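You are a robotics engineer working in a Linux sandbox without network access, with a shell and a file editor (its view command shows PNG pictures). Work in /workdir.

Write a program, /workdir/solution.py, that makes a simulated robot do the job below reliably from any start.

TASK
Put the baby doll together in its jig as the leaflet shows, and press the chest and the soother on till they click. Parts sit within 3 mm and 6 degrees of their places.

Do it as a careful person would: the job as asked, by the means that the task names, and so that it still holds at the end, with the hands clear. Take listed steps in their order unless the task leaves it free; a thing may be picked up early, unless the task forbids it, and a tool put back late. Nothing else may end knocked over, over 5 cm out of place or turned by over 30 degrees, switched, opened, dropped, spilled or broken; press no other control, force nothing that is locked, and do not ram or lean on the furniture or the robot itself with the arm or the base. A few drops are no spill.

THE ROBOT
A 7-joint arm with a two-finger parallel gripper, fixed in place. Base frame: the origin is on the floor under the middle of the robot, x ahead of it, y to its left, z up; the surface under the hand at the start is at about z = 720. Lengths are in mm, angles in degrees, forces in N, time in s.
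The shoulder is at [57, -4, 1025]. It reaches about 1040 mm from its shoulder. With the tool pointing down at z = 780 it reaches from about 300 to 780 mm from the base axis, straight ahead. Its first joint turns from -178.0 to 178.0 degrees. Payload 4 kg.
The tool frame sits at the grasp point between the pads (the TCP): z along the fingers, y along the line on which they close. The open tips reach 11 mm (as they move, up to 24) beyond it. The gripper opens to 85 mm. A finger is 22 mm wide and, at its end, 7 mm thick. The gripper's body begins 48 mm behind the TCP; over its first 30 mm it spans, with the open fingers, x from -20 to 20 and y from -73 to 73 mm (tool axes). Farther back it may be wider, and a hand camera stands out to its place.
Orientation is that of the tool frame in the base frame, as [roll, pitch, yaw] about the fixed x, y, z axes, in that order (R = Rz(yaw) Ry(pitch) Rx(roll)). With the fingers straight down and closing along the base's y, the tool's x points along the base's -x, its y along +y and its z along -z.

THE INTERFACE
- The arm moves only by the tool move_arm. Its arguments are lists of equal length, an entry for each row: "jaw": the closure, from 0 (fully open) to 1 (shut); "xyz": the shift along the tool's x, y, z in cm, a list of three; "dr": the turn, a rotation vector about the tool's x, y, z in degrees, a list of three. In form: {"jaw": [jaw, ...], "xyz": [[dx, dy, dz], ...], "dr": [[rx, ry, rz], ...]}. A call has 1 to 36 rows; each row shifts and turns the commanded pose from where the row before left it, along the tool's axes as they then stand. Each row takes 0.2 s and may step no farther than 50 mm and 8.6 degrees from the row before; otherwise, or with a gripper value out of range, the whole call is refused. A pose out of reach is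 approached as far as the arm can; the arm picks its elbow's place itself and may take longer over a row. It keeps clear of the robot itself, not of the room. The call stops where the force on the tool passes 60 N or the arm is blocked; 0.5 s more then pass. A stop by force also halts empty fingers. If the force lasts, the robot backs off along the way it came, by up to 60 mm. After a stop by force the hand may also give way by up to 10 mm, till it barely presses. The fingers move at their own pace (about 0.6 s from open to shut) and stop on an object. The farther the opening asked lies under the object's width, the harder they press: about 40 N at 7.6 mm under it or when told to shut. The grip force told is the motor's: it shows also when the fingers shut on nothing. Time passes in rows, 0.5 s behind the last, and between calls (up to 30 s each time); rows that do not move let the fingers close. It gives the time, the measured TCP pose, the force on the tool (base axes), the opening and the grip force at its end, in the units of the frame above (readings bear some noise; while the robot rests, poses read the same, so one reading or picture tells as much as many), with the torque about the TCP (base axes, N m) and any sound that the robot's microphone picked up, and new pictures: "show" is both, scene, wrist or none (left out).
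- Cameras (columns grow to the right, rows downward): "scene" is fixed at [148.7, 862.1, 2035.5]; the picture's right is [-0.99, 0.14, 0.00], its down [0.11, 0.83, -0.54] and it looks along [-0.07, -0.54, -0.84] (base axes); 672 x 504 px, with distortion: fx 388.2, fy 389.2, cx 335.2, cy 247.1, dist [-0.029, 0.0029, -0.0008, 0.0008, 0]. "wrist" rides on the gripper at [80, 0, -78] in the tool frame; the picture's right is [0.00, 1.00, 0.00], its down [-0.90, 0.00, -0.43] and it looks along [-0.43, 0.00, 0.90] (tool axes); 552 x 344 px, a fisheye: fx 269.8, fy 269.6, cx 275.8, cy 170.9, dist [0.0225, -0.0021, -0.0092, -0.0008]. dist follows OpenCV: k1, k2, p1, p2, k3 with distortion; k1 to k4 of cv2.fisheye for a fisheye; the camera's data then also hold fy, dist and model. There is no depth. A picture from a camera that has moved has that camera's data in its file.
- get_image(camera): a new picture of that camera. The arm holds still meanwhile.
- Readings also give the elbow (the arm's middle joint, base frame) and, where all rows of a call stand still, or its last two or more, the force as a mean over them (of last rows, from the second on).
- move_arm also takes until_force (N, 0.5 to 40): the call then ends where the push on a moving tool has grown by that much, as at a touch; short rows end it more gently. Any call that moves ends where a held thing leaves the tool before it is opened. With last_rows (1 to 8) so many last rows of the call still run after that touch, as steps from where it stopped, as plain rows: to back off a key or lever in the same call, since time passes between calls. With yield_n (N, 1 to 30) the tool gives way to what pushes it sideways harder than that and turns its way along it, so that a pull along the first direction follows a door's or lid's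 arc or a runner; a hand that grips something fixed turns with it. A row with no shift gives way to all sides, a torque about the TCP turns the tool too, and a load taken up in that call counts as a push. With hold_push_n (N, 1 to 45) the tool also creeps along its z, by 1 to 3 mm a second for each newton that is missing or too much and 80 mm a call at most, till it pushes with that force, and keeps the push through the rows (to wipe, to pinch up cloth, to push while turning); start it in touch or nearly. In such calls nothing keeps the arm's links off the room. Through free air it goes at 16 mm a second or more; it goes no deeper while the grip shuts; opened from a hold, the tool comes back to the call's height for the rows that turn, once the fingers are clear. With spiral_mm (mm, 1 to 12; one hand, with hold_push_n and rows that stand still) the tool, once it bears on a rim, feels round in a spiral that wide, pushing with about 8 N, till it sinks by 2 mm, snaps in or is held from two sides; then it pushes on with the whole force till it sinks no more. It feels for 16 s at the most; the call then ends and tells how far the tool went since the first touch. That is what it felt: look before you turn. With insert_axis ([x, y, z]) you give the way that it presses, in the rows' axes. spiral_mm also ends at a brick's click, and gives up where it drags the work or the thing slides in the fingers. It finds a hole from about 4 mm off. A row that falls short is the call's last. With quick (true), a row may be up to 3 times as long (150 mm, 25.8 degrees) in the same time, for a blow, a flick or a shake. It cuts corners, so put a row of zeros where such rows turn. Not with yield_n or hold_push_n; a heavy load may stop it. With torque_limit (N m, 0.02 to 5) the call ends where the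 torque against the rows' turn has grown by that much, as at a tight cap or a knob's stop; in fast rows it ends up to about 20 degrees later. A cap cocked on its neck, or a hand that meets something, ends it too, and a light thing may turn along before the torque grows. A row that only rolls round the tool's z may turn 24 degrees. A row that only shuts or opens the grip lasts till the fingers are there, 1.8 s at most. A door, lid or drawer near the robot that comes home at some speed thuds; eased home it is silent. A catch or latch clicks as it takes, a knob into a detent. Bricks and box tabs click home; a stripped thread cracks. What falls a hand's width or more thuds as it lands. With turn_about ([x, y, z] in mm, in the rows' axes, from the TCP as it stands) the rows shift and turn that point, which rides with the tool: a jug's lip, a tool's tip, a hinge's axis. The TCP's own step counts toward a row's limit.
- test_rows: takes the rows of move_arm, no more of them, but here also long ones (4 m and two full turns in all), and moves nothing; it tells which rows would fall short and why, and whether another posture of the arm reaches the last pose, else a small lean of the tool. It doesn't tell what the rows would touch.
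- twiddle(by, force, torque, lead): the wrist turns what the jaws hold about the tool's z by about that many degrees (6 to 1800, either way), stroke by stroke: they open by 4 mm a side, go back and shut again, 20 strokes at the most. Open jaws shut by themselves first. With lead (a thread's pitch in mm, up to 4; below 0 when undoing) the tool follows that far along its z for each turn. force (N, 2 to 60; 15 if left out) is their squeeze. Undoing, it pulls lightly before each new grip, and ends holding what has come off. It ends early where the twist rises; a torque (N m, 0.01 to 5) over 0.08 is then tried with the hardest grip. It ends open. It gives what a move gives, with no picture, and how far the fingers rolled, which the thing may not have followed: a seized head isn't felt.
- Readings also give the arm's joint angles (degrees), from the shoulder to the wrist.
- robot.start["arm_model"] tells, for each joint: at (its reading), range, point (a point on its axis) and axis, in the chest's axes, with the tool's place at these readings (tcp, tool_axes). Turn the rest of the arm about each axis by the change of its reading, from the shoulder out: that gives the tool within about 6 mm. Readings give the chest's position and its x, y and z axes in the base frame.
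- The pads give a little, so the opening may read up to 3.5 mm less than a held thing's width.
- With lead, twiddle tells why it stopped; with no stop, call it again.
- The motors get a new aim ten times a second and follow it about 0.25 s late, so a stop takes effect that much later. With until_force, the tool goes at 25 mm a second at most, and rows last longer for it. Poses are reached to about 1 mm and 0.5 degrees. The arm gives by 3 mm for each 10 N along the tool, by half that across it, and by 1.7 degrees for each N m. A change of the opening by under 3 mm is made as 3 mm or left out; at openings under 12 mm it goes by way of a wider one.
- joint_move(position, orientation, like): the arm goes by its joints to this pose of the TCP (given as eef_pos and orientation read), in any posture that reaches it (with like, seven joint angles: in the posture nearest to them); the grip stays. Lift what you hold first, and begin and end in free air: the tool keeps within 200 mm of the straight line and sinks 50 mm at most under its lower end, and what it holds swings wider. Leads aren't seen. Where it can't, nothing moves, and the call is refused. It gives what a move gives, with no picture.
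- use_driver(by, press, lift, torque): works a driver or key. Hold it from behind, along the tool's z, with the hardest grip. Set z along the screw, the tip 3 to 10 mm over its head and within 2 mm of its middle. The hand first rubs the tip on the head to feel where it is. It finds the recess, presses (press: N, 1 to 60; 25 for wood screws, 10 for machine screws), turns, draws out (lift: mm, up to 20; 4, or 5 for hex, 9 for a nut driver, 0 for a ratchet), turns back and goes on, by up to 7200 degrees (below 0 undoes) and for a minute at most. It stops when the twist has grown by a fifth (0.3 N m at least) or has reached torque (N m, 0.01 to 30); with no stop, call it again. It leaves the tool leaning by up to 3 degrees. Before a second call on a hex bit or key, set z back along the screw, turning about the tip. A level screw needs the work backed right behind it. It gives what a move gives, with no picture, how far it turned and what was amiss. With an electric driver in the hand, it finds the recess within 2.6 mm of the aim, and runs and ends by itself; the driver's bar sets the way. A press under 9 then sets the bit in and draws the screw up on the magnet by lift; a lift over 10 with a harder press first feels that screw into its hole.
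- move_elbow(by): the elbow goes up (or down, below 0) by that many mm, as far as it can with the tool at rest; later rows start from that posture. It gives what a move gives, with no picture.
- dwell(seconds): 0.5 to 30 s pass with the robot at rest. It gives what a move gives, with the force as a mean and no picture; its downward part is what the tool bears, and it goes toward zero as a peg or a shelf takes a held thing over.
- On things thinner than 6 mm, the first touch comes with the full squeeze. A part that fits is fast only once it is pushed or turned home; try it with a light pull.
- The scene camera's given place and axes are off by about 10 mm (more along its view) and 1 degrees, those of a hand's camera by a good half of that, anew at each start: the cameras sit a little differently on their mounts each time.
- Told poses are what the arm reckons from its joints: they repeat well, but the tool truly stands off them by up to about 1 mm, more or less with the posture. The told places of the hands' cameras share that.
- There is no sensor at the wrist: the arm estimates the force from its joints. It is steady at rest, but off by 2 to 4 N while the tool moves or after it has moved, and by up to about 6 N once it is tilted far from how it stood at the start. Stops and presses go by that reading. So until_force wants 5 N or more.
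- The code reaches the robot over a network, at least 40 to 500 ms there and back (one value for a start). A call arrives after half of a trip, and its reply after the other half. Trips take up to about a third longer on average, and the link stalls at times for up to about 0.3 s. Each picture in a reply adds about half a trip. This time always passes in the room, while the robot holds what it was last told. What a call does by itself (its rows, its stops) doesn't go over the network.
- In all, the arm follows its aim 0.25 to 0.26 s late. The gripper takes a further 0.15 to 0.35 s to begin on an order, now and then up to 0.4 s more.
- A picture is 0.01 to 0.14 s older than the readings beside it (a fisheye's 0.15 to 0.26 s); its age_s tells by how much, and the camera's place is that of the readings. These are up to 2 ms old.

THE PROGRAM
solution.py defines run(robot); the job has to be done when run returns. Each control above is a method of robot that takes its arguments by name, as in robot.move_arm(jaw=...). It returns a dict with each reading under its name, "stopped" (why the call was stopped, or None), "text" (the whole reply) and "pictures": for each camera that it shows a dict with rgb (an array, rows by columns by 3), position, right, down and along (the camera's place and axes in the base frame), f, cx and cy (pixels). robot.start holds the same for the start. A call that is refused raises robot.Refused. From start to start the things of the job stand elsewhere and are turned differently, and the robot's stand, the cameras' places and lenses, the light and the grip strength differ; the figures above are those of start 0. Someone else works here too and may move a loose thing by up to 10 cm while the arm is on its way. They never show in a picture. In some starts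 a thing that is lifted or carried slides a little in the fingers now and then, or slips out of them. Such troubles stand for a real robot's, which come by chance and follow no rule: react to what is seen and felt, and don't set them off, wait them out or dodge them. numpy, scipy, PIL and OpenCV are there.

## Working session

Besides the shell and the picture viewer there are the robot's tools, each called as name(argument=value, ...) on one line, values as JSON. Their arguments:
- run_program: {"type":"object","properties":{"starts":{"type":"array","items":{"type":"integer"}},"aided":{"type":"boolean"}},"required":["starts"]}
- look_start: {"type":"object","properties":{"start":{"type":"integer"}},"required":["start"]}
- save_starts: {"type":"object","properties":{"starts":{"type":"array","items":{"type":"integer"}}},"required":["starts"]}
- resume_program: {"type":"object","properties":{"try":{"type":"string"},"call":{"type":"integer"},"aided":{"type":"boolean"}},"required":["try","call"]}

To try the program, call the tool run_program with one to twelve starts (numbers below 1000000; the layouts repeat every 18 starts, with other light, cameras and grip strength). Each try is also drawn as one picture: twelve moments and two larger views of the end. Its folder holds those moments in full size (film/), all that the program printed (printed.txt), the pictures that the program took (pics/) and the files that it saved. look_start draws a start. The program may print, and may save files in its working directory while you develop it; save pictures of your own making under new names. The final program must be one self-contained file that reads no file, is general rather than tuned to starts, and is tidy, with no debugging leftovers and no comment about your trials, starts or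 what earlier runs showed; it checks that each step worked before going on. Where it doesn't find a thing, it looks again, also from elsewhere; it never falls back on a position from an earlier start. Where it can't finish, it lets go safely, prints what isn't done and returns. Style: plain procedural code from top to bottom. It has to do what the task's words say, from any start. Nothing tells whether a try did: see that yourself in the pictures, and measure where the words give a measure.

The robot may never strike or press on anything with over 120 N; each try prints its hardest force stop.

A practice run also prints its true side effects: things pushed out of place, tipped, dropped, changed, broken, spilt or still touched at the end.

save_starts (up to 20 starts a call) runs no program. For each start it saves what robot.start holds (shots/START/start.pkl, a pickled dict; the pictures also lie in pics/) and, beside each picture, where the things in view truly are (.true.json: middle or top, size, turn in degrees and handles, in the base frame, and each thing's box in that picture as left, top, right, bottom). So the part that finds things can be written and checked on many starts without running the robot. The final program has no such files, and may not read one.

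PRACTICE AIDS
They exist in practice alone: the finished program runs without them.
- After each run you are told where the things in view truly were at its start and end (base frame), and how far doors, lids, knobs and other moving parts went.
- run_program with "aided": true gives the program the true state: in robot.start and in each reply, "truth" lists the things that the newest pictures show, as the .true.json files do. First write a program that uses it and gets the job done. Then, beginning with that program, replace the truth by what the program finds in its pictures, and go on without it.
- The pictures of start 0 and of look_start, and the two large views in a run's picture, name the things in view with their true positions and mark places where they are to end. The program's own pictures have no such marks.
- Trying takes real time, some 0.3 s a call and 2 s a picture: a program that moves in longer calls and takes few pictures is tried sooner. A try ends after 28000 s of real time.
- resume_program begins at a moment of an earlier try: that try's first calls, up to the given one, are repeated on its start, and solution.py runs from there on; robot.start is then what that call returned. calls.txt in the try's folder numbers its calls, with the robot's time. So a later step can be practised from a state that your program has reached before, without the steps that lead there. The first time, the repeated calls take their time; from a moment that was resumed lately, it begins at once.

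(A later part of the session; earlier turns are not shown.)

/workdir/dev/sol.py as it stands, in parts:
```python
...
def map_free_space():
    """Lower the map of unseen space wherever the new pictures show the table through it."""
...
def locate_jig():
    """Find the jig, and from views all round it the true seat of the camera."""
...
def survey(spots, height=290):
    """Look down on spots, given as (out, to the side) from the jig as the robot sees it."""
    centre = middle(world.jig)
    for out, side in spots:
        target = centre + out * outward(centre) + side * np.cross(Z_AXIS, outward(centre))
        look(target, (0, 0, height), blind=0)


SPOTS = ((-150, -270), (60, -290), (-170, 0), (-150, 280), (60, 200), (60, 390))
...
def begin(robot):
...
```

```bash
cd /workdir && cat src/3_motion.py src/4_space.py src/5_looking.py src/6_finding.py
```

```text
# --------------------------------------------------------------- the arm

TOOL_DOWN = frame(turn=(180, 0, 0))
TRAVEL_HEIGHT, TRAVEL_RADIUS = 135, 710


def tool_pose(position, heading, lean=0.0):
    """The tool with its camera towards the heading; a positive lean lifts the camera's side."""
    return frame(position, (0, 0, heading)) @ TOOL_DOWN @ frame(turn=(0, lean, 0))


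def heading_and_tilt(pose):
    tilt = turn_between(-Z_AXIS, pose[:3, 2])
    side = frame(turn=-tilt)[:3, :3] @ pose[:3, 0]
    return np.degrees(np.arctan2(side[1], side[0])), tilt


def azimuth(point):
    x, y = (point - world.arm.points[0])[:2]
    return np.degrees(np.arctan2(y, x))


def read_arm(reply):
    model = reply["arm_model"]
    chest = frame(reply["chest position"])
    chest[:3, :3] = np.transpose(reply["chest axes"])
    tool = frame(model["tcp"])
    tool[:3, :3] = np.transpose(model["tool_axes"])
    points, tool = apply(chest, model["point"]), chest @ tool
    links = np.linalg.norm(points[3] - points[1]) + np.linalg.norm(points[5] - points[3])
    return SimpleNamespace(home=np.array(model["at"]), limits=np.array(model["range"]), points=points,
                           axes=unit(model["axis"]) @ chest[:3, :3].T, tool=tool, links=links,
                           wrist=apply(inverse(tool), points[5]))


def forward(joints):
    """The tool's pose at these joint angles, and the arm's Jacobian."""
    arm = world.arm
    turn, shift, axes, points = np.eye(3), np.zeros(3), np.zeros((7, 3)), np.zeros((7, 3))
    for k, angle in enumerate(np.radians(joints - arm.home)):
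        axes[k], points[k] = turn @ arm.axes[k], turn @ arm.points[k] + shift
        turn = turn @ cv2.Rodrigues(arm.axes[k] * angle)[0]
        shift = points[k] - turn @ arm.points[k]
    pose = frame(shift)
    pose[:3, :3] = turn
    pose = pose @ arm.tool
    return pose, np.vstack([np.cross(axes, pose[:3, 3] - points).T / 300, axes.T])


def within_reach(pose, share=0.985):
    return np.linalg.norm(apply(pose, world.arm.wrist) - world.arm.points[1]) < share * world.arm.links


def follow(joints, path, room=5.0):
    """The joint angles after the tool has gone along a path; None if it nears a limit or a singularity."""
    for goal in path:
        if joints is None or not within_reach(goal, 0.99):
            return None
        before = joints
        for _ in range(2):
            pose, jacobian = forward(joints)
            error = np.r_[(goal - pose)[:3, 3] / 300, cv2.Rodrigues(goal[:3, :3] @ pose[:3, :3].T)[0][:, 0]]
            solved = np.linalg.solve(jacobian @ jacobian.T + 1e-5 * np.eye(6), error)
            joints = joints + np.degrees(jacobian.T @ solved)
        low, high = world.arm.limits.T
        if min((joints - low).min(), (high - joints).min()) < room or abs(joints - before).max() > 25:
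            return None
    return joints


def line(start, end, laps=0, step=30.0, turn_from=0.0):
    """Poses on the straight way. laps adds full turns; the turn begins after the share turn_from."""
    (first, first_tilt), (last, last_tilt) = heading_and_tilt(start), heading_and_tilt(end)
    swing, way = wrap(last - first) + 360 * laps, (end - start)[:3, 3]
    turning = abs(swing) / (1 - turn_from) + np.linalg.norm(last_tilt - first_tilt)
    count = int(max(np.linalg.norm(way) / step, turning / 7.5)) + 1
    return [frame(start[:3, 3] + way * s, first_tilt + (last_tilt - first_tilt) * s)
            @ tool_pose((0, 0, 0), first + swing * max(s - turn_from, 0) / (1 - turn_from))
            for s in np.arange(1, count + 1) / count]


def laps_between(joints, start, end):
    """The ways round that the last joint may allow, the shorter first."""
    swing = wrap(heading_and_tilt(end)[0] - heading_and_tilt(start)[0])
    final = joints[6] + swing - wrap(azimuth(end[:3, 3]) - azimuth(start[:3, 3]))
    return [laps for laps in (0, -int(np.sign(swing))) if abs(final + 360 * laps) < 215]


def postures(pose):
    """Joint angles that hold the tool at the pose, with the elbow on top or swung to a side."""
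    bearing = azimuth(pose[:3, 3])
    roll = wrap(heading_and_tilt(pose)[0] - bearing)
    for swivel in (0, 35, -35):
        seed = np.array((bearing + 0.6 * swivel, 48, swivel, 75, -0.8 * swivel, 58,
                         np.clip(roll + 0.8 * swivel, -150, 150)))
        joints = follow(seed, line(forward(seed)[0], pose, step=45), room=7)
        if joints is not None:
            yield joints


def awkward(joints):
    """Whether the elbow has swung far to a side or the wrist has flipped."""
    return abs(joints[2]) > 75 or abs(joints[4]) > 100


def joints_now():
    return np.array(world.reply["joint angles"])


def tool_now():
    return tool_of(world.reply)


def table_height():
    return world.jig.pose[2, 3]


def send(path, width=None, rest=0, **options):
    """Run the tool through poses. Rows build on the commanded pose, which world.aim keeps track of."""
    if width is not None:
        world.jaw = float(np.clip(1 - width / 85, 0, 1))
    poses = [world.aim] + list(path)
    rows = [inverse(a) @ b for a, b in zip(poses, poses[1:])] + [np.eye(4)] * rest
    for first in range(0, len(rows), 36):
        batch = rows[first:first + 36]
        world.reply = world.robot.move_arm(jaw=[world.jaw] * len(batch),
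                                           xyz=[(row[:3, 3] / 10).tolist() for row in batch],
                                           dr=[turn_of(row).tolist() for row in batch], **options)
        if world.reply["stopped"]:
            world.aim = tool_now()
            if "until_force" in options and "changed by as much" in world.reply["stopped"]:
                way = unit((poses[-1] - poses[0])[:3, 3])
                world.aim = shifted(poses[-1], way * (way @ (world.aim - poses[-1])[:3, 3]))
            return False
    world.aim = poses[-1]
    return True


def move(pose, step=30.0, **options):
    return send(line(world.aim, pose, step=step), **options)


def set_opening(width):
    send([], width, rest=4)


def trim_aim():
    """In free air the tool stands at its commanded pose, but for the joints' friction."""
    error = tool_now() @ inverse(world.aim)
    offset = (tool_now() - world.aim)[:3, 3]
    if np.linalg.norm(offset) > 1.8 or np.linalg.norm(turn_of(error)) > 0.6:
        world.aim = tool_now()
    else:
        world.aim = shifted(world.aim, 0.3 * offset)


def take_picture():
    """A picture with the arm at rest."""
    send([], rest=1, show="wrist")
    trim_aim()
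    return keep_picture(world.reply)


def outward(point):
    return unit((point - world.arm.points[0]) * (1, 1, 0))


def drawn_in(pose):
    """The pose, moved towards the robot as far as its reach requires."""
    for _ in range(60):
        if within_reach(pose, 0.98):
            break
        pose = shifted(pose, -5 * outward(pose[:3, 3]))
    return pose


def overhead(pose):
    """The pose at travel height and well within the arm's sweep."""
    beyond = np.linalg.norm((pose[:3, 3] - world.arm.points[0])[:2]) - TRAVEL_RADIUS
    pose = shifted(pose, -max(beyond, 0) * outward(pose[:3, 3]))
    return drawn_in(raised(pose, max(table_height() + TRAVEL_HEIGHT - pose[2, 3], 0)))


def way_to(start, joints, pose):
    """A path for the empty hand over everything on the table, and the joint angles at its end."""
    first, last = overhead(start), overhead(pose)
    for laps in laps_between(joints, first, last):
        path = line(start, first, step=40) + line(first, last, laps, step=45) + line(last, pose)
        end = follow(joints, path, room=3)
        if end is not None:
            return path, end
    return None, None


def ways_of_standing(pose):
    """Joint angles for a pose: those that the present posture leads to, then others."""
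    joints = way_to(world.aim, joints_now(), pose)[1]
    if joints is not None and not awkward(joints):
        yield joints
    yield from postures(pose)


def change_posture(pose, joints):
    """Take up another posture, high over the near side of the table, from which the pose is reached."""
    def station(tool):
        bearing = np.radians(azimuth(pose[:3, 3]))
        spot = world.arm.points[0] + 500 * np.array((np.cos(bearing), np.sin(bearing), 0))
        return tool_pose((*spot[:2], table_height() + 230), heading_and_tilt(tool)[0])

    move(overhead(world.aim), step=40)
    retreat = line(world.aim, station(world.aim), step=45)
    while retreat and follow(joints_now(), retreat, room=1) is None:
        retreat.pop()
    send(retreat)
    goal = station(pose)
    like = follow(joints, line(pose, overhead(pose)) + line(overhead(pose), goal), room=-20)
    like = next(postures(goal), joints) if like is None else like
    euler = Rotation.from_matrix(goal[:3, :3]).as_euler("xyz", degrees=True)
    try:
        world.reply = world.robot.joint_move(position=goal[:3, 3].tolist(), orientation=euler.tolist(),
                                             like=np.clip(like, *world.arm.limits.T).tolist())
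    except world.robot.Refused:
        return
    world.aim = tool_now()


def travel(pose, joints, width):
    """Take the empty hand to a pose, in about the posture given; tells whether it got there."""
    trim_aim()
    path, end = way_to(world.aim, joints_now(), pose)
    if path is None or abs(end - joints).max() > 15:
        change_posture(pose, joints)
        path, end = way_to(world.aim, joints_now(), pose)
    if path is None or not send(path, width):
        return False
    return np.linalg.norm((tool_now() - pose)[:3, 3]) < 8


# -------------------------------------------------------------- free space

UNSEEN_CELL, UNSEEN_COUNT, UNSEEN_TOP = 10.0, 120, 300.0


def plane(centre, count, cell):
    """A level, square grid of points with count cells on each side of the centre."""
    steps = np.arange(-count, count + 1) * cell
    return np.stack([*np.meshgrid(steps, steps), np.zeros((len(steps),) * 2)], -1) + centre


def relief(thing, cell):
    """A body from straight above: a grid of surface points and their colours' indices in PALETTE."""
    grid = plane(middle(thing), int((RADIUS[thing.kind] + 12) / cell), cell)
    eye = middle(thing) + (0, 0, 1e4)
    rays = unit(grid.reshape(-1, 3) - eye)
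    own_eye, own_rays = apply(inverse(thing.pose), eye), rays @ thing.pose[:3, :3]
    depth = np.array([depths(part, own_eye, own_rays) for part in thing.shape]).reshape(-1, *grid.shape[:2])
    hit = np.isfinite(depth.min(0))
    grid[..., 2] = np.where(hit, eye[2] + depth.min(0) * rays[:, 2].reshape(hit.shape), -1e3)
    return grid, np.array([PALETTE.index(part.colour) for part in thing.shape])[depth.argmin(0)] * hit


@lru_cache(maxsize=60)
def crest(kind, pose):
    """Points on a body's upper side: dense along its edges, sparse between them."""
    grid, colours = relief(body(kind, np.reshape(pose, (4, 4))), 1.0)
    height = grid[..., 2].astype(np.float32)
    keep = height - cv2.erode(height, np.ones((3, 3))) > 2
    keep[::4, ::4] = True
    return grid[keep & (colours > 0)]


def obstacles(things):
    return np.vstack([crest(thing.kind, tuple(thing.pose.flat)) for thing in things])


def everything(but=None):
    return [world.jig] + [part for part in world.parts if part is not but]


def corners(shape, pose):
    return apply(pose, np.vstack([part.points for part in shape]))


def clearance(shape, pose, cloud, least=12.0):
    """The gap between a shape and a cloud of obstacle points; negative where they overlap."""
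    local = apply(inverse(pose), cloud[abs(cloud - pose[:3, 3])[:, :2].max(1) < 170])
    for part in shape:
        low, high = part.points.min(0) - least, part.points.max(0) + least
        near = local[((local > low) & (local < high)).all(1)]
        if len(near):
            least = min(least, (near @ part.planes[:, :3].T + part.planes[:, 3]).max(1).min())
    return least


def map_free_space():
    """Lower the map of unseen space wherever the new pictures show the table through it."""
    grid = plane((0, 0, table_height()), UNSEEN_COUNT, UNSEEN_CELL)
    for picture in world.pictures:
        if not picture.mapped:
            picture.mapped = True
            clear = (shares(picture)["table"] > 0.5) | (stencil(picture, everything(), 4) > 0)
            clear = cv2.erode(np.uint8(clear & ~hidden_by_hand(picture)), np.ones((3, 3)))
            for height in (0, 15, 35, 60, 90, 130, 180, 240):
                cells = world.unseen > height
                uv = project(picture, grid[cells] + (0, 0, height))
                cells[cells] = in_view(uv) & (sample(clear, uv, cv2.INTER_NEAREST) > 0)
                world.unseen[cells] = height


def unseen_height(points):
    """How high things that are not known may stand at these places."""
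    cells = np.clip(np.round(points[..., :2] / UNSEEN_CELL).astype(int) + UNSEEN_COUNT, 0, 2 * UNSEEN_COUNT)
    return world.unseen[cells[..., 1], cells[..., 0]]


def blind_share(pose, width):
    """The share of the hand's corners that come near space which has not been seen free."""
    points = np.vstack([apply(pose, part.points[::len(part.points) // 8]) for part in hand_shape(width)])
    around = points + 12 * np.vstack([np.eye(3)[:2], -np.eye(3)[:2]])[:, None]
    return np.mean(unseen_height(around) > points[:, 2] - table_height())


# ----------------------------------------------------------------- looking

def view_poses(eye, target, heading):
    """Tool poses with the camera at the eye that show the target well, each with a cost."""
    joints, now = joints_now(), heading_and_tilt(world.aim)[0]
    for side, lean in product(range(-180, 180, 15), (0, 12, 25, 38, -12)):
        pose = tool_pose((0, 0, 0), side, lean)
        pose[:3, 3] = eye - apply(pose, world.mount[:3, 3])
        u, v = pixels(apply(inverse(pose @ world.mount), target)) - (world.lens["cx"], world.lens["cy"] - 25)
        if abs(u) < 130 and abs(v) < 75 and within_reach(pose):
            roll = wrap(side - azimuth(pose[:3, 3]))
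            turn = abs(roll - joints[6]) / 3 if heading is None else abs(wrap(side - heading)) * 2
            yield (np.hypot(u / 2, v) + abs(lean) + turn + 2 * max(abs(roll) - 150, 0)
                   + abs(wrap(side - now)) / 10), pose


def look(target, offset, heading=None, blind=300):
    """Take a picture of the target from about this offset; None if the arm cannot get there."""
    map_free_space()
    cloud, hand = obstacles(everything()), hand_shape(85)
    for inward in range(0, 300, 40):
        eye = target + offset - inward * outward(target)
        options = [(cost + blind * blind_share(pose, 85), pose) for cost, pose in view_poses(eye, target, heading)
                   if corners(hand, pose)[:, 2].min() > table_height() + 35]
        options = [o for o in sorted(options, key=lambda o: o[0]) if clearance(hand, o[1], cloud) >= 12]
        for _, pose in options[:12]:
            joints = next(ways_of_standing(pose), None)
            if joints is not None:
                if travel(pose, joints, 85):
                    return take_picture()
                break
    return None


def overhead_map(pictures, layers, grid):
    """Merge layers of the pictures on a level grid, trusting near and steep views the most."""
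    total, weights = 0, 1e-9
    for picture, layer in zip(pictures, layers):
        offsets = camera_of(picture)[:3, 3] - grid
        uv = project(picture, grid)
        weight = (offsets[..., 2] / np.linalg.norm(offsets, axis=-1)) ** 8 * (200 / offsets[..., 2]) ** 2
        weight *= in_view(uv) & (sample(np.uint8(hidden_by_hand(picture)), uv, cv2.INTER_NEAREST) == 0)
        total, weights = total + sample(layer, uv) * weight[..., None], weights + weight[..., None]
    return np.float32(total / weights)


def rotated(image, yaw):
    size = len(image)
    return cv2.warpAffine(np.float32(image), cv2.getRotationMatrix2D((size // 2,) * 2, -yaw, 1), (size, size))


def match(maps, masks, yaws):
    """For each yaw and place, how well masks of a body's colours agree with maps of those colours."""
    scores = []
    for yaw in yaws:
        terms = [cv2.filter2D(layer, -1, rotated(mask, yaw) / mask.sum(), borderType=cv2.BORDER_CONSTANT)
                 for layer, mask in zip(maps, masks)]
        scores.append(np.prod(np.maximum(terms, 0.02), axis=0) ** (1 / len(terms)))
    return np.array(scores)


def surround(inside, cell):
    distance = cv2.distanceTransform(np.uint8(~inside), cv2.DIST_L2, 3) * cell
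    return (distance > 3.5) & (distance < 11)


def find_jig(pictures):
    """Place the jig where the pictures agree best with it; gives that agreement."""
    grid = plane((0, 0, table_height() + 10), 250, 4.0)
    colours = relief(body("jig", frame()), 4.0)[1]
    names = ("wood", "cream", "table")
    maps = overhead_map(pictures, [np.dstack([shares(p)[n] for n in names]) for p in pictures], grid)
    masks = [colours == PALETTE.index("wood"), colours == PALETTE.index("cream"), surround(colours > 0, 4.0)]
    yaws = range(0, 360, 5)
    scores = match(cv2.split(maps), masks, yaws)
    turn, row, column = np.unravel_index(scores.argmax(), scores.shape)
    world.jig.pose = frame((*grid[row, column, :2], table_height()), (0, 0, yaws[turn])) @ frame(MIDDLE["jig"] * (-1, -1, 0))
    return scores.max()


def locate_jig():
    """Find the jig, and from views all round it the true seat of the camera."""
    for bearing in (0, -30, 30, -60, 60):
        target = apply(frame(turn=(0, 0, bearing)), (640, 0, table_height()))
        look(target, (0, 0, 400) - 60 * outward(target), blind=0)
        if find_jig(world.pictures) < 0.5:
            continue
        fit(world.jig, world.pictures[-1:], (20, 20, 0.1, 0.01, 0.01, 5), spans=(12, 8, 4))
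        centre, views = middle(world.jig), []
        for side, away, height in ((0, 20, 290), (70, 110, 230), (140, 30, 200), (-70, 30, 200), (-140, 120, 230)):
            heading = azimuth(centre) + side
            views.append(look(centre, apply(frame(turn=(0, 0, heading)), (away, 0, height)), heading, blind=0))
        if calibrate([view for view in views if view], (16, 12, 8, 5, 3, 2, 2)) > 0.45:
            for picture in world.pictures:
                picture.mapped = False
            world.unseen[:] = UNSEEN_TOP
            return True
    return False


def survey(spots, height=290):
    """Look down on spots, given as (out, to the side) from the jig as the robot sees it."""
    centre = middle(world.jig)
    for out, side in spots:
        target = centre + out * outward(centre) + side * np.cross(Z_AXIS, outward(centre))
        look(target, (0, 0, height), blind=0)


SPOTS = ((-150, -270), (60, -290), (-170, 0), (-150, 280), (60, 200), (60, 390))


def refit(part, pictures):
    slack = (3, 3, 0.02, 0.01, 0.01, 0.01 if part.kind in ROUND else 4) if part.level else (3, 3, 3, 5, 5, 0.01 if part.kind in ROUND else 4)
    return fit(part, pictures, slack, everything())


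def still_there(part, picture):
    part.views = part.views[-2:] + [picture]
    before = middle(part)
    return refit(part, part.views) > 0.35 and np.linalg.norm(middle(part) - before) < 4


def examine(part):
    centre = middle(part)
    side = np.cross(Z_AXIS, outward(centre))
    part.views = [view for view in (look(centre, (0, 0, 165) + sign * 55 * side) for sign in (1, -1)) if view]
    return bool(part.views) and refit(part, part.views) > 0.35
```

```bash
cd /workdir && cat src/7_planning.py src/8_handling.py src/9_run.py
```

```text
# ---------------------------------------------------------------- planning

def mirrored_grips(grips):
    return [((x, -y, z), -heading, floor, width, cost) for (x, y, z), heading, floor, width, cost in grips]


LEG_GRIPS = [((37, -7.7, 13.5), -25, 5, 22.5, 0), ((41, -9.5, 13.5), -25, 6, 22, 1),
             ((37, -7.7, 13.5), -25, 2, 22.5, 2), ((60, -11.4, 11), 8.4, 3, 18.5, 8),
             *(((80, -10, 27), heading, 18, 14.8, 14) for heading in (45, 90, 135))]
ARM_GRIPS = [((0.3, -21.5, 11.5), 94, 3.5, 18.4, 0), ((0.3, -21.5, 11.5), 94, 2, 18.4, 1),
             ((3, -24.2, 11.5), 0, 2, 48.4, 10)]

# The point between the pads, the direction along them, the tips' lowest height, the width, a cost.
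GRIPS = {
    "back": [((2, 0, 18), 0, 8, 57.6, 0), ((2, 0, 18), 0, 3, 57.6, 2), ((0, 0, 18), 90, 8, 75.6, 9)],
    "chest": [((5, 0, 11.5), 0, 3, 57.4, 0), ((0, 0, 11.5), 90, 2, 75.4, 12)],
    "weight": [((0, 0, 25), 0, floor, 16, cost) for floor, cost in ((12, 0), (18, 1), (20.5, 3), (22, 6))],
    "drum": [((0, 0, 25), 0, floor, 25.8, cost) for floor, cost in ((12, 0), (18, 1), (20.5, 3), (22, 6))],
    "soother": [((0, 0, 15), 0, 8, 12, 0)],
    "head": [((-45, 0, 31), 0, 17, 55, 0), ((-49, 0, 31), 0, 17, 53, 2),
             ((-44, 0, 31), 35, 17, 56, 10), ((-44, 0, 31), -35, 17, 56, 10)],
    "right leg": LEG_GRIPS, "left leg": mirrored_grips(LEG_GRIPS),
    "right arm": ARM_GRIPS, "left arm": mirrored_grips(ARM_GRIPS),
}
LEANS = (0, 15, -15, 28, -28, 40, -40, 50, 60)
HOVER, OPEN_BY, RELEASE_BY = 60, 11, 6


def lying(part):
    return part.kind in ROUND and part.pose[2, 2] < 0.6


def grip_pose(contact, heading, floor, width, lean, slide):
    """The tool's pose with the contact well inside the pads and their lowest corner at the floor."""
    depth, sin, cos = contact[2] - floor, abs(np.sin(np.radians(lean))), np.cos(np.radians(lean))
    inside = min(11, depth / (2 * sin + 1e-9))
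    behind = (depth - inside * sin) / cos
    return tool_pose(contact, heading, lean) @ frame((np.sign(lean) * (11 - inside) + slide, 0,
                                                      behind - tip_reach(width)))


def grips(part):
    """Ways to hold a part: the tool's pose in the part's frame, the width and a cost."""
    if lying(part):
        width = GRIPS[part.kind][0][3]
        contact = apply(part.pose, (0, 0, 0.7 * 2 * MIDDLE[part.kind][2])) + (0, 0, 2)
        heading = np.degrees(np.arctan2(part.pose[1, 2], part.pose[0, 2]))
        floor = max(contact[2] - 10, corners(part.shape, part.pose)[:, 2].min() + 1.5)
        for (side, sign), lean in product(((0, -1), (180, 1)), (15, 25, 35, 45, 55)):
            tool = grip_pose(contact, heading + side, floor, width, sign * lean, 0)
            yield inverse(part.pose) @ tool, width, abs(lean - 40) / 3
        return
    for (contact, heading, floor, width, cost), lean in product(GRIPS[part.kind], LEANS):
        for side in (0,) if part.kind in ROUND else (0, 180):
            for slide in (0, 4.5, -4.5) if part.kind in ROUND and lean == 0 else (0,):
                yield (grip_pose(contact, heading + side, floor, width, lean, slide), width,
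                       cost + abs(slide) / 3 + (abs(lean) / 9) ** 1.7)


def backed_off(pose, distance=HOVER):
    return pose @ frame((0, 0, -distance))


def hand_cost(pose, opening, cloud):
    """How tight or doubtful a place is for the hand; infinite where it cannot go."""
    hand = hand_shape(round(opening))
    if not within_reach(pose) or corners(hand, pose)[:, 2].min() < table_height() + 0.8:
        return np.inf
    gap = clearance(hand, pose, cloud, 6.0)
    roll = abs(wrap(heading_and_tilt(pose)[0] - azimuth(pose[:3, 3])))
    if gap < 0.5:
        return np.inf
    return 12 / (gap + 0.3) + 200 * blind_share(pose, round(opening)) + max(roll - 150, 0) / 5


def spins(pose, free):
    return [pose @ frame(turn=(0, 0, spin)) for spin in (range(0, 360, 15) if free else (0,))]


def lifted(pose, height):
    return drawn_in(raised(pose, height))


def carry_path(part, held, width, start, end, joints):
    """A low, clear path for the hand with a part in it from one pose to another, or None."""
    cloud, hand, best = obstacles(everything(but=part)), hand_shape(round(width)), (0.12, None)
    floor = max(start[2, 3], end[2, 3])
    for laps, height, detour in product(laps_between(joints, start, end), (28, 50, 75, 110), (0, 90)):
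        first, last = lifted(start, floor + height - start[2, 3]), lifted(end, floor + height - end[2, 3])
        across = line(first, last, laps, step=25)
        bulge = detour * np.minimum(2 * np.sin(np.linspace(0, np.pi, len(across) + 1)[1:]), 1)
        across = [shifted(pose, -b * outward(pose[:3, 3])) for pose, b in zip(across, bulge)]
        if (abs(np.diff(bulge, prepend=0)).max() > 22
                or any(min(clearance(part.shape, pose @ held, cloud), clearance(hand, pose, cloud)) < 9
                       for pose in across)):
            continue
        blind = max(blind_share(pose, round(width)) for pose in across)
        path = line(start, first, step=15) + across
        if blind < best[0] - 0.01 and follow(joints, path + line(last, end), room=4) is not None:
            best = blind, path
            if blind < 0.02:
                break
    return best[1]


def plan_transfer(part, goals, limit=np.inf):
    """The best way to take a part to one of the goals, each given with a cost; None if there is none."""
    map_free_space()
    all_round, others = obstacles(everything()), obstacles(everything(but=part))
    is_round, options = part.kind in ROUND, []
    for grip, width, cost in sorted(grips(part), key=lambda g: g[2]):
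        if cost + 4 > min([limit] + [option[0] + 8 for option in options]):
            break
        picks = [(hand_cost(pose @ grip, min(width + OPEN_BY, 85), all_round), pose @ grip)
                 for pose in spins(part.pose, is_round and not lying(part))]
        picks = sorted((pick for pick in picks if pick[0] < np.inf), key=lambda pick: pick[0])[:12]
        places = [(extra + hand_cost(pose @ grip, width + RELEASE_BY, others), pose @ grip)
                  for extra, goal in (goals if picks else ()) for pose in spins(goal, is_round)]
        for (pick_cost, pick), (place_cost, place) in product(picks, places):
            turn = abs(wrap(heading_and_tilt(pick)[0] - heading_and_tilt(place)[0])) if place_cost < np.inf else 0
            if cost + pick_cost + place_cost < limit:
                options.append((cost + pick_cost + place_cost + turn / 90, pick, place, grip, width))
    for cost, pick, place, grip, width in sorted(options, key=lambda option: option[0])[:40]:
        for joints in ways_of_standing(backed_off(pick)):
            at_pick = follow(joints, line(backed_off(pick), pick))
            if at_pick is not None and carry_path(part, inverse(grip), width, pick, place, at_pick):
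                return SimpleNamespace(cost=cost, grip=inverse(part.pose) @ pick, width=width, joints=joints,
                                       goal=place @ inverse(grip))
    return None


def free_spots(part, count=5):
    """Poses on clear table near the robot where a part can be set down the right way up, with costs."""
    map_free_space()
    grid = plane((0, 0, table_height()), UNSEEN_COUNT, UNSEEN_CELL)
    taken = world.unseen > 15
    cells = np.round(obstacles(everything(but=part))[:, :2] / UNSEEN_CELL).astype(int) + UNSEEN_COUNT
    taken[tuple(np.clip(cells, 0, 2 * UNSEEN_COUNT).T[::-1])] = True
    room = cv2.distanceTransform(np.uint8(~taken), cv2.DIST_L2, 5) * UNSEEN_CELL - RADIUS[part.kind]
    radius = np.linalg.norm((grid - world.arm.points[0])[..., :2], axis=-1)
    cost = (np.linalg.norm(grid - middle(part), axis=-1) / 60 + np.maximum(65 - room, 0) / 5
            + np.maximum(abs(radius - 540) - 90, 0) / 8 + 100 * (room < 18))
    for _ in range(count):
        spot = grid[np.unravel_index(cost.argmin(), cost.shape)]
        yaw = np.degrees(np.arctan2(part.pose[1, 0], part.pose[0, 0])) + azimuth(spot) - azimuth(middle(part))
        for turn in (0,) if part.kind in ROUND else (0, 50, -50):
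            yield cost.min() + abs(turn) / 50, frame(spot, (0, 0, yaw + turn)) @ frame(MIDDLE[part.kind] * (-1, -1, 0))
        cost[np.linalg.norm(grid - spot, axis=-1) < 70] = np.inf


# ---------------------------------------------------------------- handling

# The leaflet's steps: the part, what takes it, and its place in the frame of that.
STEPS = (("back", "jig", (0, 0, 12.6)),
         ("weight", "back", (15.2, 11.3, 3.5)), ("weight", "back", (15.2, -11.3, 3.5)),
         ("drum", "back", (-12.2, 0, 3.5)),
         ("right leg", "back", (31.1, -14, 3)), ("left leg", "back", (31.1, 14, 3)),
         ("right arm", "back", (-21.75, -22, 6)), ("left arm", "back", (-21.75, 22, 6)),
         ("head", "back", (-31.1, 0, -6.3)), ("chest", "back", (0, 0, 19.7)),
         ("soother", "head", (-25.5, 0, 51.5)))

# How far above its place a part is sure to have entered, and its play there along x and y.
FITS = {"back": (2.8, (1.2, 1.2)), "weight": (4.3, (0.5, 0.5)), "drum": (4.3, (0.5, 0.5)),
        "right leg": (3.5, (1.5, 0.7)), "left leg": (3.5, (1.5, 0.7)), "head": (3.5, (1.5, 0.7)),
        "right arm": (3.5, (0.7, 1.5)), "left arm": (3.5, (0.7, 1.5)),
        "chest": (6, (0.7, 0.7)), "soother": (6, (0.5, 0.5))}
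LEVEL_SLACK = (2, 2, 0.02, 0.01, 0.01, 2)


def holding(width):
    return width - 6 < world.reply["width"] < width + 6


def pick_up(part, plan):
    """Grip a part as planned; gives its pose in the tool's frame, or None with the hand empty."""
    opening = min(plan.width + OPEN_BY, 85)
    if not travel(backed_off(part.pose @ plan.grip), plan.joints, opening):
        return None
    set_opening(opening)
    if not still_there(part, take_picture()):
        return None
    pick = part.pose @ plan.grip
    if move(backed_off(pick, 38), step=12) and move(pick, step=3, until_force=7):
        set_opening(plan.width - 9)
        if holding(plan.width):
            held = inverse(tool_now()) @ part.pose
            return shifted(held, (0, (apply(inverse(plan.grip), MIDDLE[part.kind])
                                      - apply(held, MIDDLE[part.kind]))[1], 0))
        set_opening(opening)
    move(backed_off(world.aim), step=15)
    return None


def see_in_hand(part, held, picture):
    """The pose of a held part in the tool's frame, as a picture shows it."""
    part.pose = picture.tool @ held
    fit(part, [picture], (1, 1, 0.03, 0.05, 0.05, 0.01 if part.kind in ROUND else 2), everything(),
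        axes=picture.tool[:3, :3])
    return inverse(picture.tool) @ part.pose


def lower(place):
    """Go down to a pose and on until the tool touches; gives where it then is, from that pose."""
    if move(raised(place, 10.5), step=2.5, until_force=6):
        move(raised(place, -5), step=1.0, until_force=5)
    return (tool_now() - place)[:3, 3]


def insert(part, held, goal):
    """Lower a part into its place. While it lands on the rim, lift it and try the likeliest spot left."""
    entered, play = FITS[part.kind]
    place = goal @ inverse(held)
    spots = plane((0, 0, 0), 12, 0.2).reshape(-1, 3)[:, :2]
    odds = np.exp(-(spots ** 2).sum(1) / (2 * 0.55 ** 2))
    fits = np.linalg.norm((spots[:, None] - spots) / play, axis=-1) < 1
    bias = np.zeros(2)
    for _ in range(14):
        spot = spots[(fits @ odds).argmax()]
        aim = shifted(place, goal[:3, :2] @ (spot - bias))
        move(raised(aim, 15), step=5)
        reached = (lower(aim) + (aim - place)[:3, 3]) @ goal[:3, :3]
        if reached[2] < entered:
            return True
        if not holding(part.width):
            break
        odds[np.linalg.norm((spots - reached[:2]) / play, axis=1) < 1] *= 0.2
        bias += 0.4 * (reached[:2] - spot)
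        move(raised(world.aim, 3), step=3)
    return False


def let_go(part, held, width):
    part.pose = tool_now() @ held
    set_opening(min(width + RELEASE_BY, 85))
    move(backed_off(world.aim, 16), step=4)
    move(backed_off(world.aim, HOVER - 16), step=20)


def transfer(part, plan, receiver=None):
    """Pick a part up and put it down as planned, on the table or in the body that receives it."""
    held = pick_up(part, plan)
    if held is None:
        return False
    seat = inverse(receiver.pose) @ plan.goal if receiver else None
    goal = plan.goal
    path = carry_path(part, held, plan.width, world.aim, goal @ inverse(held), joints_now())
    if path is None:
        let_go(part, held, plan.width)
        return False
    if send(path) and move(raised(goal @ inverse(held), 24), step=12):
        picture = take_picture()
        held = see_in_hand(part, held, picture)
        if receiver:
            fit(receiver, [picture], LEVEL_SLACK, everything(), spans=(5, 3, 2, 2))
            goal = receiver.pose @ seat
    if not holding(plan.width):
        set_opening(85)
        return False
    part.width = plan.width
    if receiver:
        insert(part, held, goal)
    else:
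        lower(goal @ inverse(held))
    let_go(part, held, plan.width)
    return True


def press(part):
    """Push a part down with the shut finger tips; tells whether it clicked."""
    top = apply(part.pose, (0, 0, 2 * MIDDLE[part.kind][2]))
    cloud = obstacles(everything(but=part))
    poses = [raised(tool_pose(top, heading), tip_reach(0)) for heading in range(0, 360, 15)]
    now = heading_and_tilt(world.aim)[0]
    pose = min(poses, key=lambda p: hand_cost(p, 0, cloud) + abs(wrap(heading_and_tilt(p)[0] - now)) / 90)
    set_opening(0)
    if not travel(raised(pose, 25), next(ways_of_standing(raised(pose, 25))), 0):
        return False
    lower(pose)
    send([], rest=12, hold_push_n=45)
    move(raised(world.aim, HOVER + 25), step=10)
    return True


def begin(robot):
    start = robot.start
    world.robot, world.reply, world.aim, world.jaw = robot, start, tool_of(start), 0.0
    world.arm, world.lens, world.mount = read_arm(start), start["pictures"]["wrist"], told_mount(start)
    world.gains = white_balance(world.lens["rgb"])
    world.unseen = np.full((2 * UNSEEN_COUNT + 1,) * 2, UNSEEN_TOP)
    world.jig, world.parts, world.pictures = body("jig", frame((0, 0, 720))), [], []
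    keep_picture(start)


def run(robot):
    begin(robot)
    if not locate_jig():
        print("Not done: the jig was not found.")
        return
    survey(SPOTS)
    find_parts()
    for kind, taker, place in STEPS:
        part = next(p for p in world.parts if p.kind == kind and not p.placed)
        receiver = next(p for p in everything() if p.kind == taker)
        for attempt in range(4):
            if not examine(part):
                print("not seen", kind)
            plan = plan_transfer(part, [(0, receiver.pose @ frame(place))], 30)
            if plan is None:
                plan = plan_transfer(part, list(free_spots(part)))
                if plan is None:
                    print("no plan", kind)
                    return
                transfer(part, plan)
                part.level = True
                part.pose = plan.goal
            elif transfer(part, plan, receiver):
                part.placed = True
                part.level = False
                if kind in ("chest", "soother"):
                    examine(part)
                    press(part)
                examine(part)
                break
```

```bash
cd /workdir && for f in build.sh rec.py trace.py seed.py e5.py lg.py ov.py tr.sh t5.py view.py; do echo "--- $f"; cat dev/$f; done
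```

```text
--- build.sh
#!/bin/bash
# usage: build.sh [extra dev files...]
cd /workdir; cat src/*.py > dev/sol.py; cat src/*.py "$@" > solution.py; python3 -m py_compile solution.py && wc -l solution.py
--- rec.py


# ---- dev only: recorder
import pickle as _pk, time as _tm, traceback as _tb
_LOG = []
_keep, _run = keep_picture, run


def keep_picture(reply):
    pic = _keep(reply)
    _LOG.append(dict(rgb=reply["pictures"]["wrist"]["rgb"], tool=pic.tool.copy(), width=pic.width, q=reply["joint angles"], t=reply["time_s"],
                     truth=reply.get("truth"), mount=world.mount.copy(), jig=world.jig.pose.copy(),
                     parts=[(p.kind, p.pose.copy()) for p in world.parts], by=[f.name for f in _tb.extract_stack()[-6:-1]]))
    pic.index = len(_LOG) - 1
    return pic


def run(robot):
    t0 = _tm.process_time()
    try:
        _run(robot)
    finally:
        print("cpu", round(_tm.process_time() - t0), "sim", world.reply["time_s"], "pics", len(_LOG))
        _pk.dump(dict(log=_LOG, start={k: v for k, v in robot.start.items()}, mount=world.mount, jig=world.jig.pose,
                      parts=[(p.kind, p.pose) for p in world.parts]), open("log.pkl", "wb"))
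--- trace.py


# ---- dev only: tracing
_NAMES = {"doll back": "back", "doll chest": "chest", "doll head": "head", "left doll arm": "left arm", "right doll arm": "right arm",
          "left doll leg": "left leg", "right doll leg": "right leg", "steel weight": "weight", "voice drum": "drum", "soother": "soother"}
_TR = open("trace.txt", "w")
def _say(*a):
    print(f"[{world.reply['time_s']:.0f} p{len(_LOG)-1}]", *a, file=_TR, flush=True)
def _r(v, n=1): return np.round(np.asarray(v, float), n).tolist()
def _ps(pose): return f"{_r(pose[:3,3])} r{_r(turn_of(pose))}"
def _truth(part):
    for d in _LOG[::-1][:1]:
        c = [t for t in d["truth"] or [] if _NAMES.get(t["name"]) == part.kind]
        if c:
            t = min(c, key=lambda t: np.linalg.norm(middle(part) - t["centre"]))
            yaw = np.degrees(np.arctan2(part.pose[1, 0], part.pose[0, 0]))
            return f"ERR {_r(middle(part) - t['centre'])} yaw {'' if part.kind in ROUND else round(wrap(yaw - t['yaw']),1)} truetilt {t['tilt']}"
    return ""
def _wrap(name, after):
    f = globals().get(name)
    if f is None: return
    def g(*a, **k):
        b = [x.pose.copy() for x in a[:1] if hasattr(x, "pose")]
        t = _tm.process_time(); r = f(*a, **k)
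        after(r, b[0] if b else None, _tm.process_time() - t, *a, **k)
        return r
    globals()[name] = g
def _afit(r, b, t, thing, pictures, *a, **k):
    caller = _tb.extract_stack()[-3].name
    if caller in ("refit", "see_in_hand", "transfer", "check"):
        _say(" fit", caller, thing.kind, len(pictures), f"sc {r:.2f} mv", _r(middle(thing) - apply(b, MIDDLE[thing.kind])), _r(turn_of(thing.pose @ inverse(b))), _truth(thing))
_wrap("fit", _afit)
def _asend(r, b, t, path, *a, **k):
    rp = world.reply; txt = rp["text"]
    snd = [l for l in txt.splitlines() if "sound" in l.lower() or "click" in l.lower() or "thud" in l.lower()]
    if (rp["stopped"] and "changed by as much" not in rp["stopped"]) or snd or "hold_push_n" in k:
        _say("  send", {x: y for x, y in k.items() if x != "insert_axis"}, "STOP", rp["stopped"], snd, "at", rp["eef_pos"], "F", rp["wrist_force"], "w", rp["width"], txt[-400:].replace("\n", " | ") if "hold_push_n" in k else "")
_wrap("send", _asend)
_wrap("plan_transfer", lambda r, b, t, part, goals, *a: _say("PLAN", part.kind, len(goals), f"{t:.1f}s", None if r is None else
      f"cost {r.cost:.1f} pick {_r((part.pose @ r.grip)[:3,3],0)} h{heading_and_tilt(part.pose @ r.grip)[0]:.0f} lean {angle_between((part.pose @ r.grip)[:3,2], -Z_AXIS):.0f} grip {_r(r.grip[:3,3])} goal {_r(r.goal[:3,3],0)} j {_r(r.joints,0)}"))
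_wrap("pick_up", lambda r, b, t, part, plan: _say("PICK", part.kind, r is not None, "w", world.reply["width"], "f", world.reply["grasp_force"], "off", _r((inverse(part.pose @ plan.grip) @ tool_now())[:3, 3])))
_wrap("lower", lambda r, b, t, *a: _say("  lower", _r(r, 2), "F", world.reply["wrist_force"], "w", world.reply["width"]))
_wrap("insert", lambda r, b, t, part, held, goal, *a: _say("INSERT", part.kind, r, _r((inverse(goal) @ tool_now() @ held)[:3, 3], 2)))
_wrap("change_posture", lambda r, b, t, *a: _say("  posture", _r(joints_now(), 0)))
_wrap("press", lambda r, b, t, *a: _say("PRESS", r))
_wrap("calibrate", lambda r, b, t, *a: _say("CAL", round(r, 2), _ps(world.jig.pose), _r(world.mount[:3, 3])))
_wrap("examine", lambda r, b, t, part, *a: _say("EXAM", part.kind, r, "in jig", _ps(inverse(world.jig.pose) @ part.pose), f"{t:.1f}s"))
--- seed.py


# ---- dev only: parts seeded from the truth
def find_parts():
    found = {}
    for d in _LOG:
        for t in d["truth"]:
            if t["name"] in _NAMES:
                found[(t["name"], round(t["centre"][0] / 20), round(t["centre"][1] / 20))] = t
    for t in found.values():
        kind = _NAMES[t["name"]]
        part = body(kind, frame(t["centre"], (0, 0, t["yaw"])) @ frame(-MIDDLE[kind]))
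        part.level = t["foot_top_z"][0] < 721 and t["tilt"] < 1
        if part.level:
            part.pose[2, 3] = table_height()
        world.parts.append(part)
    _say("parts", [p.kind for p in world.parts])


_ex = examine
def examine(part):
    if _ex(part) or part.placed:
        return True
    c = [t for d in _LOG[-2:] for t in d["truth"] if _NAMES.get(t["name"]) == part.kind]
    if c:
        t = min(c, key=lambda t: np.linalg.norm(middle(part) - t["centre"]))
        part.pose = frame(t["centre"], (0, 0, t["yaw"])) @ frame(-MIDDLE[part.kind])
        part.level = t["foot_top_z"][0] < 721 and t["tilt"] < 1
        _say("reseed", part.kind)
    return _ex(part)
--- e5.py


import pickle
def run(robot):
    L = pickle.load(open('/workdir/runs/010_start3/log.pkl', 'rb'))
    begin(SimpleNamespace(start=L['start']))
    world.robot, world.reply, world.jaw = robot, robot.start, 1.0
    world.aim = tool_now()
    print(list(robot.start.keys()), robot.start['eef_pos'])
    move(raised(world.aim, -40), step=1.5, until_force=5)
    touch, aim0, f0 = tool_now(), world.aim, np.array(world.reply["wrist_force"])
    jac = forward(joints_now())[1]; give = jac @ jac[2]; give /= give[2]
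    print('touch', touch[:3, 3], f0, give.round(2))
    for k in range(20):
        drift = (tool_now() - touch)[:3, 3] * (1, 1, 0)
        side = (np.array(world.reply["wrist_force"]) - f0) * (1, 1, 0)
        send([shifted(world.aim, -2 * give[:3] * (0.6, 0.6, 1) - 0.7 * drift + 0.3 * side)], rest=1)
        r = world.reply
        print(k, (world.aim - aim0)[:3, 3].round(1), (tool_now() - touch)[:3, 3].round(1), turn_of(tool_now() @ inverse(touch)).round(1), r["wrist_force"], r["stopped"], [l for l in r["text"].splitlines() if 'heard' in l or 'sound' in l], {k: r[k] for k in r if 'hear' in k or 'sound' in k})
        if r["wrist_force"][2] > 50 or r["stopped"]: break
    move(aim0, step=3); print((tool_now() - touch)[:3, 3].round(1), world.reply["wrist_force"], [l for l in r["text"].splitlines() if 'heard' in l])
    move(raised(aim0, 10), step=3)
    move(raised(world.aim, -20), step=1, until_force=5); print('again', (tool_now() - touch)[:3, 3].round(1))
    move(raised(aim0, 60), step=10)
    robot.get_image(camera='wrist')
--- lg.py
import pickle,numpy as np,cv2,glob
from types import SimpleNamespace as NS
import sol
from sol import *
from view import mont
def load(n,upto=None):
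    L=pickle.load(open(f'/workdir/runs/{n}/log.pkl','rb'))
    begin(NS(start=L['start'])); world.pictures=[]
    for d in L['log'][:upto]:
        world.pictures.append(NS(image=d['rgb']*world.gains,tool=d['tool'],width=d['width'],mapped=False,d=d))
    world.mount=L['mount']; world.jig.pose=L['jig']
    return L
def bgr(p): return np.clip(p.image,0,255).astype(np.uint8)[:,:,::-1].copy()
if __name__=='__main__':
    import sys
    L=load(sys.argv[1]); a,b=(int(sys.argv[2]),int(sys.argv[3])) if len(sys.argv)>2 else (0,12)
    ims=[]
    for i,p in list(enumerate(world.pictures))[a:b]:
        im=bgr(p); cv2.putText(im,str(i),(40,30),0,0.8,(0,255,255),2); ims.append(im)
        print(i,p.tool[:3,3].round(),np.round(heading_and_tilt(p.tool)[0]),heading_and_tilt(p.tool)[1].round(),np.round(p.d['q']).astype(int),p.d['t'])
    mont(ims,3,'/workdir/v.png',1.0)
--- ov.py
from lg import *
import sys
def overlay(p,things,others,centre=None,half=70,fx=4,span=2.5):
    c=project(p,centre) if centre is not None else np.array([276,172]); u0,v0=int(c[0]-half),int(c[1]-half)
    im=cv2.copyMakeBorder(bgr(p),400,400,400,400,0)[v0+400:v0+400+2*half,u0+400:u0+400+2*half]
    im=cv2.resize(im,None,fx=fx,fy=fx,interpolation=cv2.INTER_CUBIC)
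    for t in things:
        pts,n,col=outline(t,p,others,2.0); g=find_edges(p,pts,n,col,span); uv=project(p,pts)
        for (u,v),e in zip(uv,g):
            cv2.circle(im,(int((u-u0+0.5)*fx),int((v-v0+0.5)*fx)),1,(0,255,255) if abs(e)<0.7 else (0,0,255) if np.isfinite(e) else (255,0,255),-1)
    return im
def state(L,i):
    d=L['log'][min(i,len(L['log'])-1)]; world.mount=d['mount']; world.jig.pose=d['jig']; world.parts=[body(k,p) for k,p in d['parts']]
if __name__=='__main__':
    L=load(sys.argv[1]); ims=[]
    half=int(sys.argv[2])
    for a in sys.argv[3:]:
        i,j=(map(int,a.split(':')) if ':' in a else (int(a),int(a)+1)); state(L,j); p=world.pictures[i]
        near=[t for t in world.parts if np.linalg.norm(middle(t)-p.tool[:3,3])<170]
        t=min(world.parts,key=lambda t:np.linalg.norm(project(p,middle(t))-(276,200)))
        ims.append(overlay(p,near,everything(),middle(t),half,max(1,280//half)))
    mont(ims,3,'/workdir/v.png')
--- tr.sh
#!/bin/bash
# compact trace
sed -E 's/ \| wrist_force.*position: \[[^]]*\] \| chest axes: \[\[.*\]\]//; s/; the commanded pose.*one//' /workdir/runs/$1/trace.txt | grep -E "${2:-.}" | cut -c1-${3:-200}
--- t5.py
from lg import *
import time
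L=load('007_start0')
_LOG=L['log']; exec(open('trace.py').read().split('_TR =')[0]); _say=print; exec(open('seed.py').read())
find_parts()
world.reply=dict(world.reply); world.reply['joint angles']=_LOG[-1]['q']; world.aim=_LOG[-1]['tool']
t=time.time(); map_free_space(); print(time.time()-t)
cv2.imwrite('/workdir/v.png',cv2.resize(np.uint8(world.unseen[60:200,130:240]*0.85),None,fx=5,fy=5,interpolation=0))
for kind,taker,place in STEPS:
    part=next(p for p in world.parts if p.kind==kind and not p.placed); rec=next(p for p in everything() if p.kind==taker)
    t=time.time(); r=plan_transfer(part,[(0,rec.pose@frame(place))],30)
    if r is None:
        print('stage'); r=plan_transfer(part,list(free_spots(part)))
    if r: print(kind,round(time.time()-t,1),round(r.cost,1),r.grip[:3,3].round(1),heading_and_tilt(r.goal@r.grip),r.joints.round())
    else: print(kind,None)
    part.pose=rec.pose@frame(place); part.placed=True
--- view.py
import pickle,sys,cv2,numpy as np
def mont(ims,cols,name,fx=1.0):
    ims=[cv2.resize(i,None,fx=fx,fy=fx,interpolation=cv2.INTER_CUBIC) for i in ims]
    h=max(i.shape[0] for i in ims); w=max(i.shape[1] for i in ims)
    ims=[cv2.copyMakeBorder(i,0,h-i.shape[0],0,w-i.shape[1],0) for i in ims]
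    while len(ims)%cols: ims.append(np.zeros_like(ims[0]))
    cv2.imwrite(name,np.vstack([np.hstack(ims[i:i+cols]) for i in range(0,len(ims),cols)]))
```

View /workdir/start0/pics/000_scene.png

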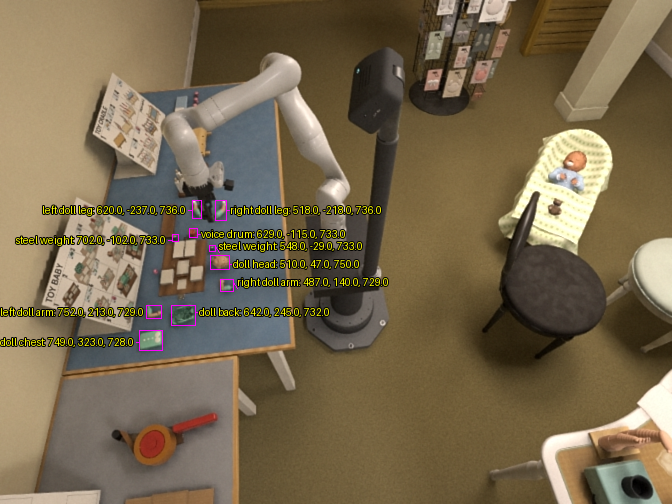

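```bash
cd /workdir && sed -i 's/snd = \[l for l in txt.splitlines() if .*$/snd = [l for l in txt.splitlines() if "heard" in l]/' dev/trace.py && cat > dev/e6.py <<'EOF'


def run(robot):
    begin(robot)
    if not locate_jig():
        print("Not done: the jig was not found.")
        return
    survey(SPOTS)
    map_free_space()
EOF
dev/build.sh dev/e6.py dev/rec.py
```

```text
1353 solution.py
```

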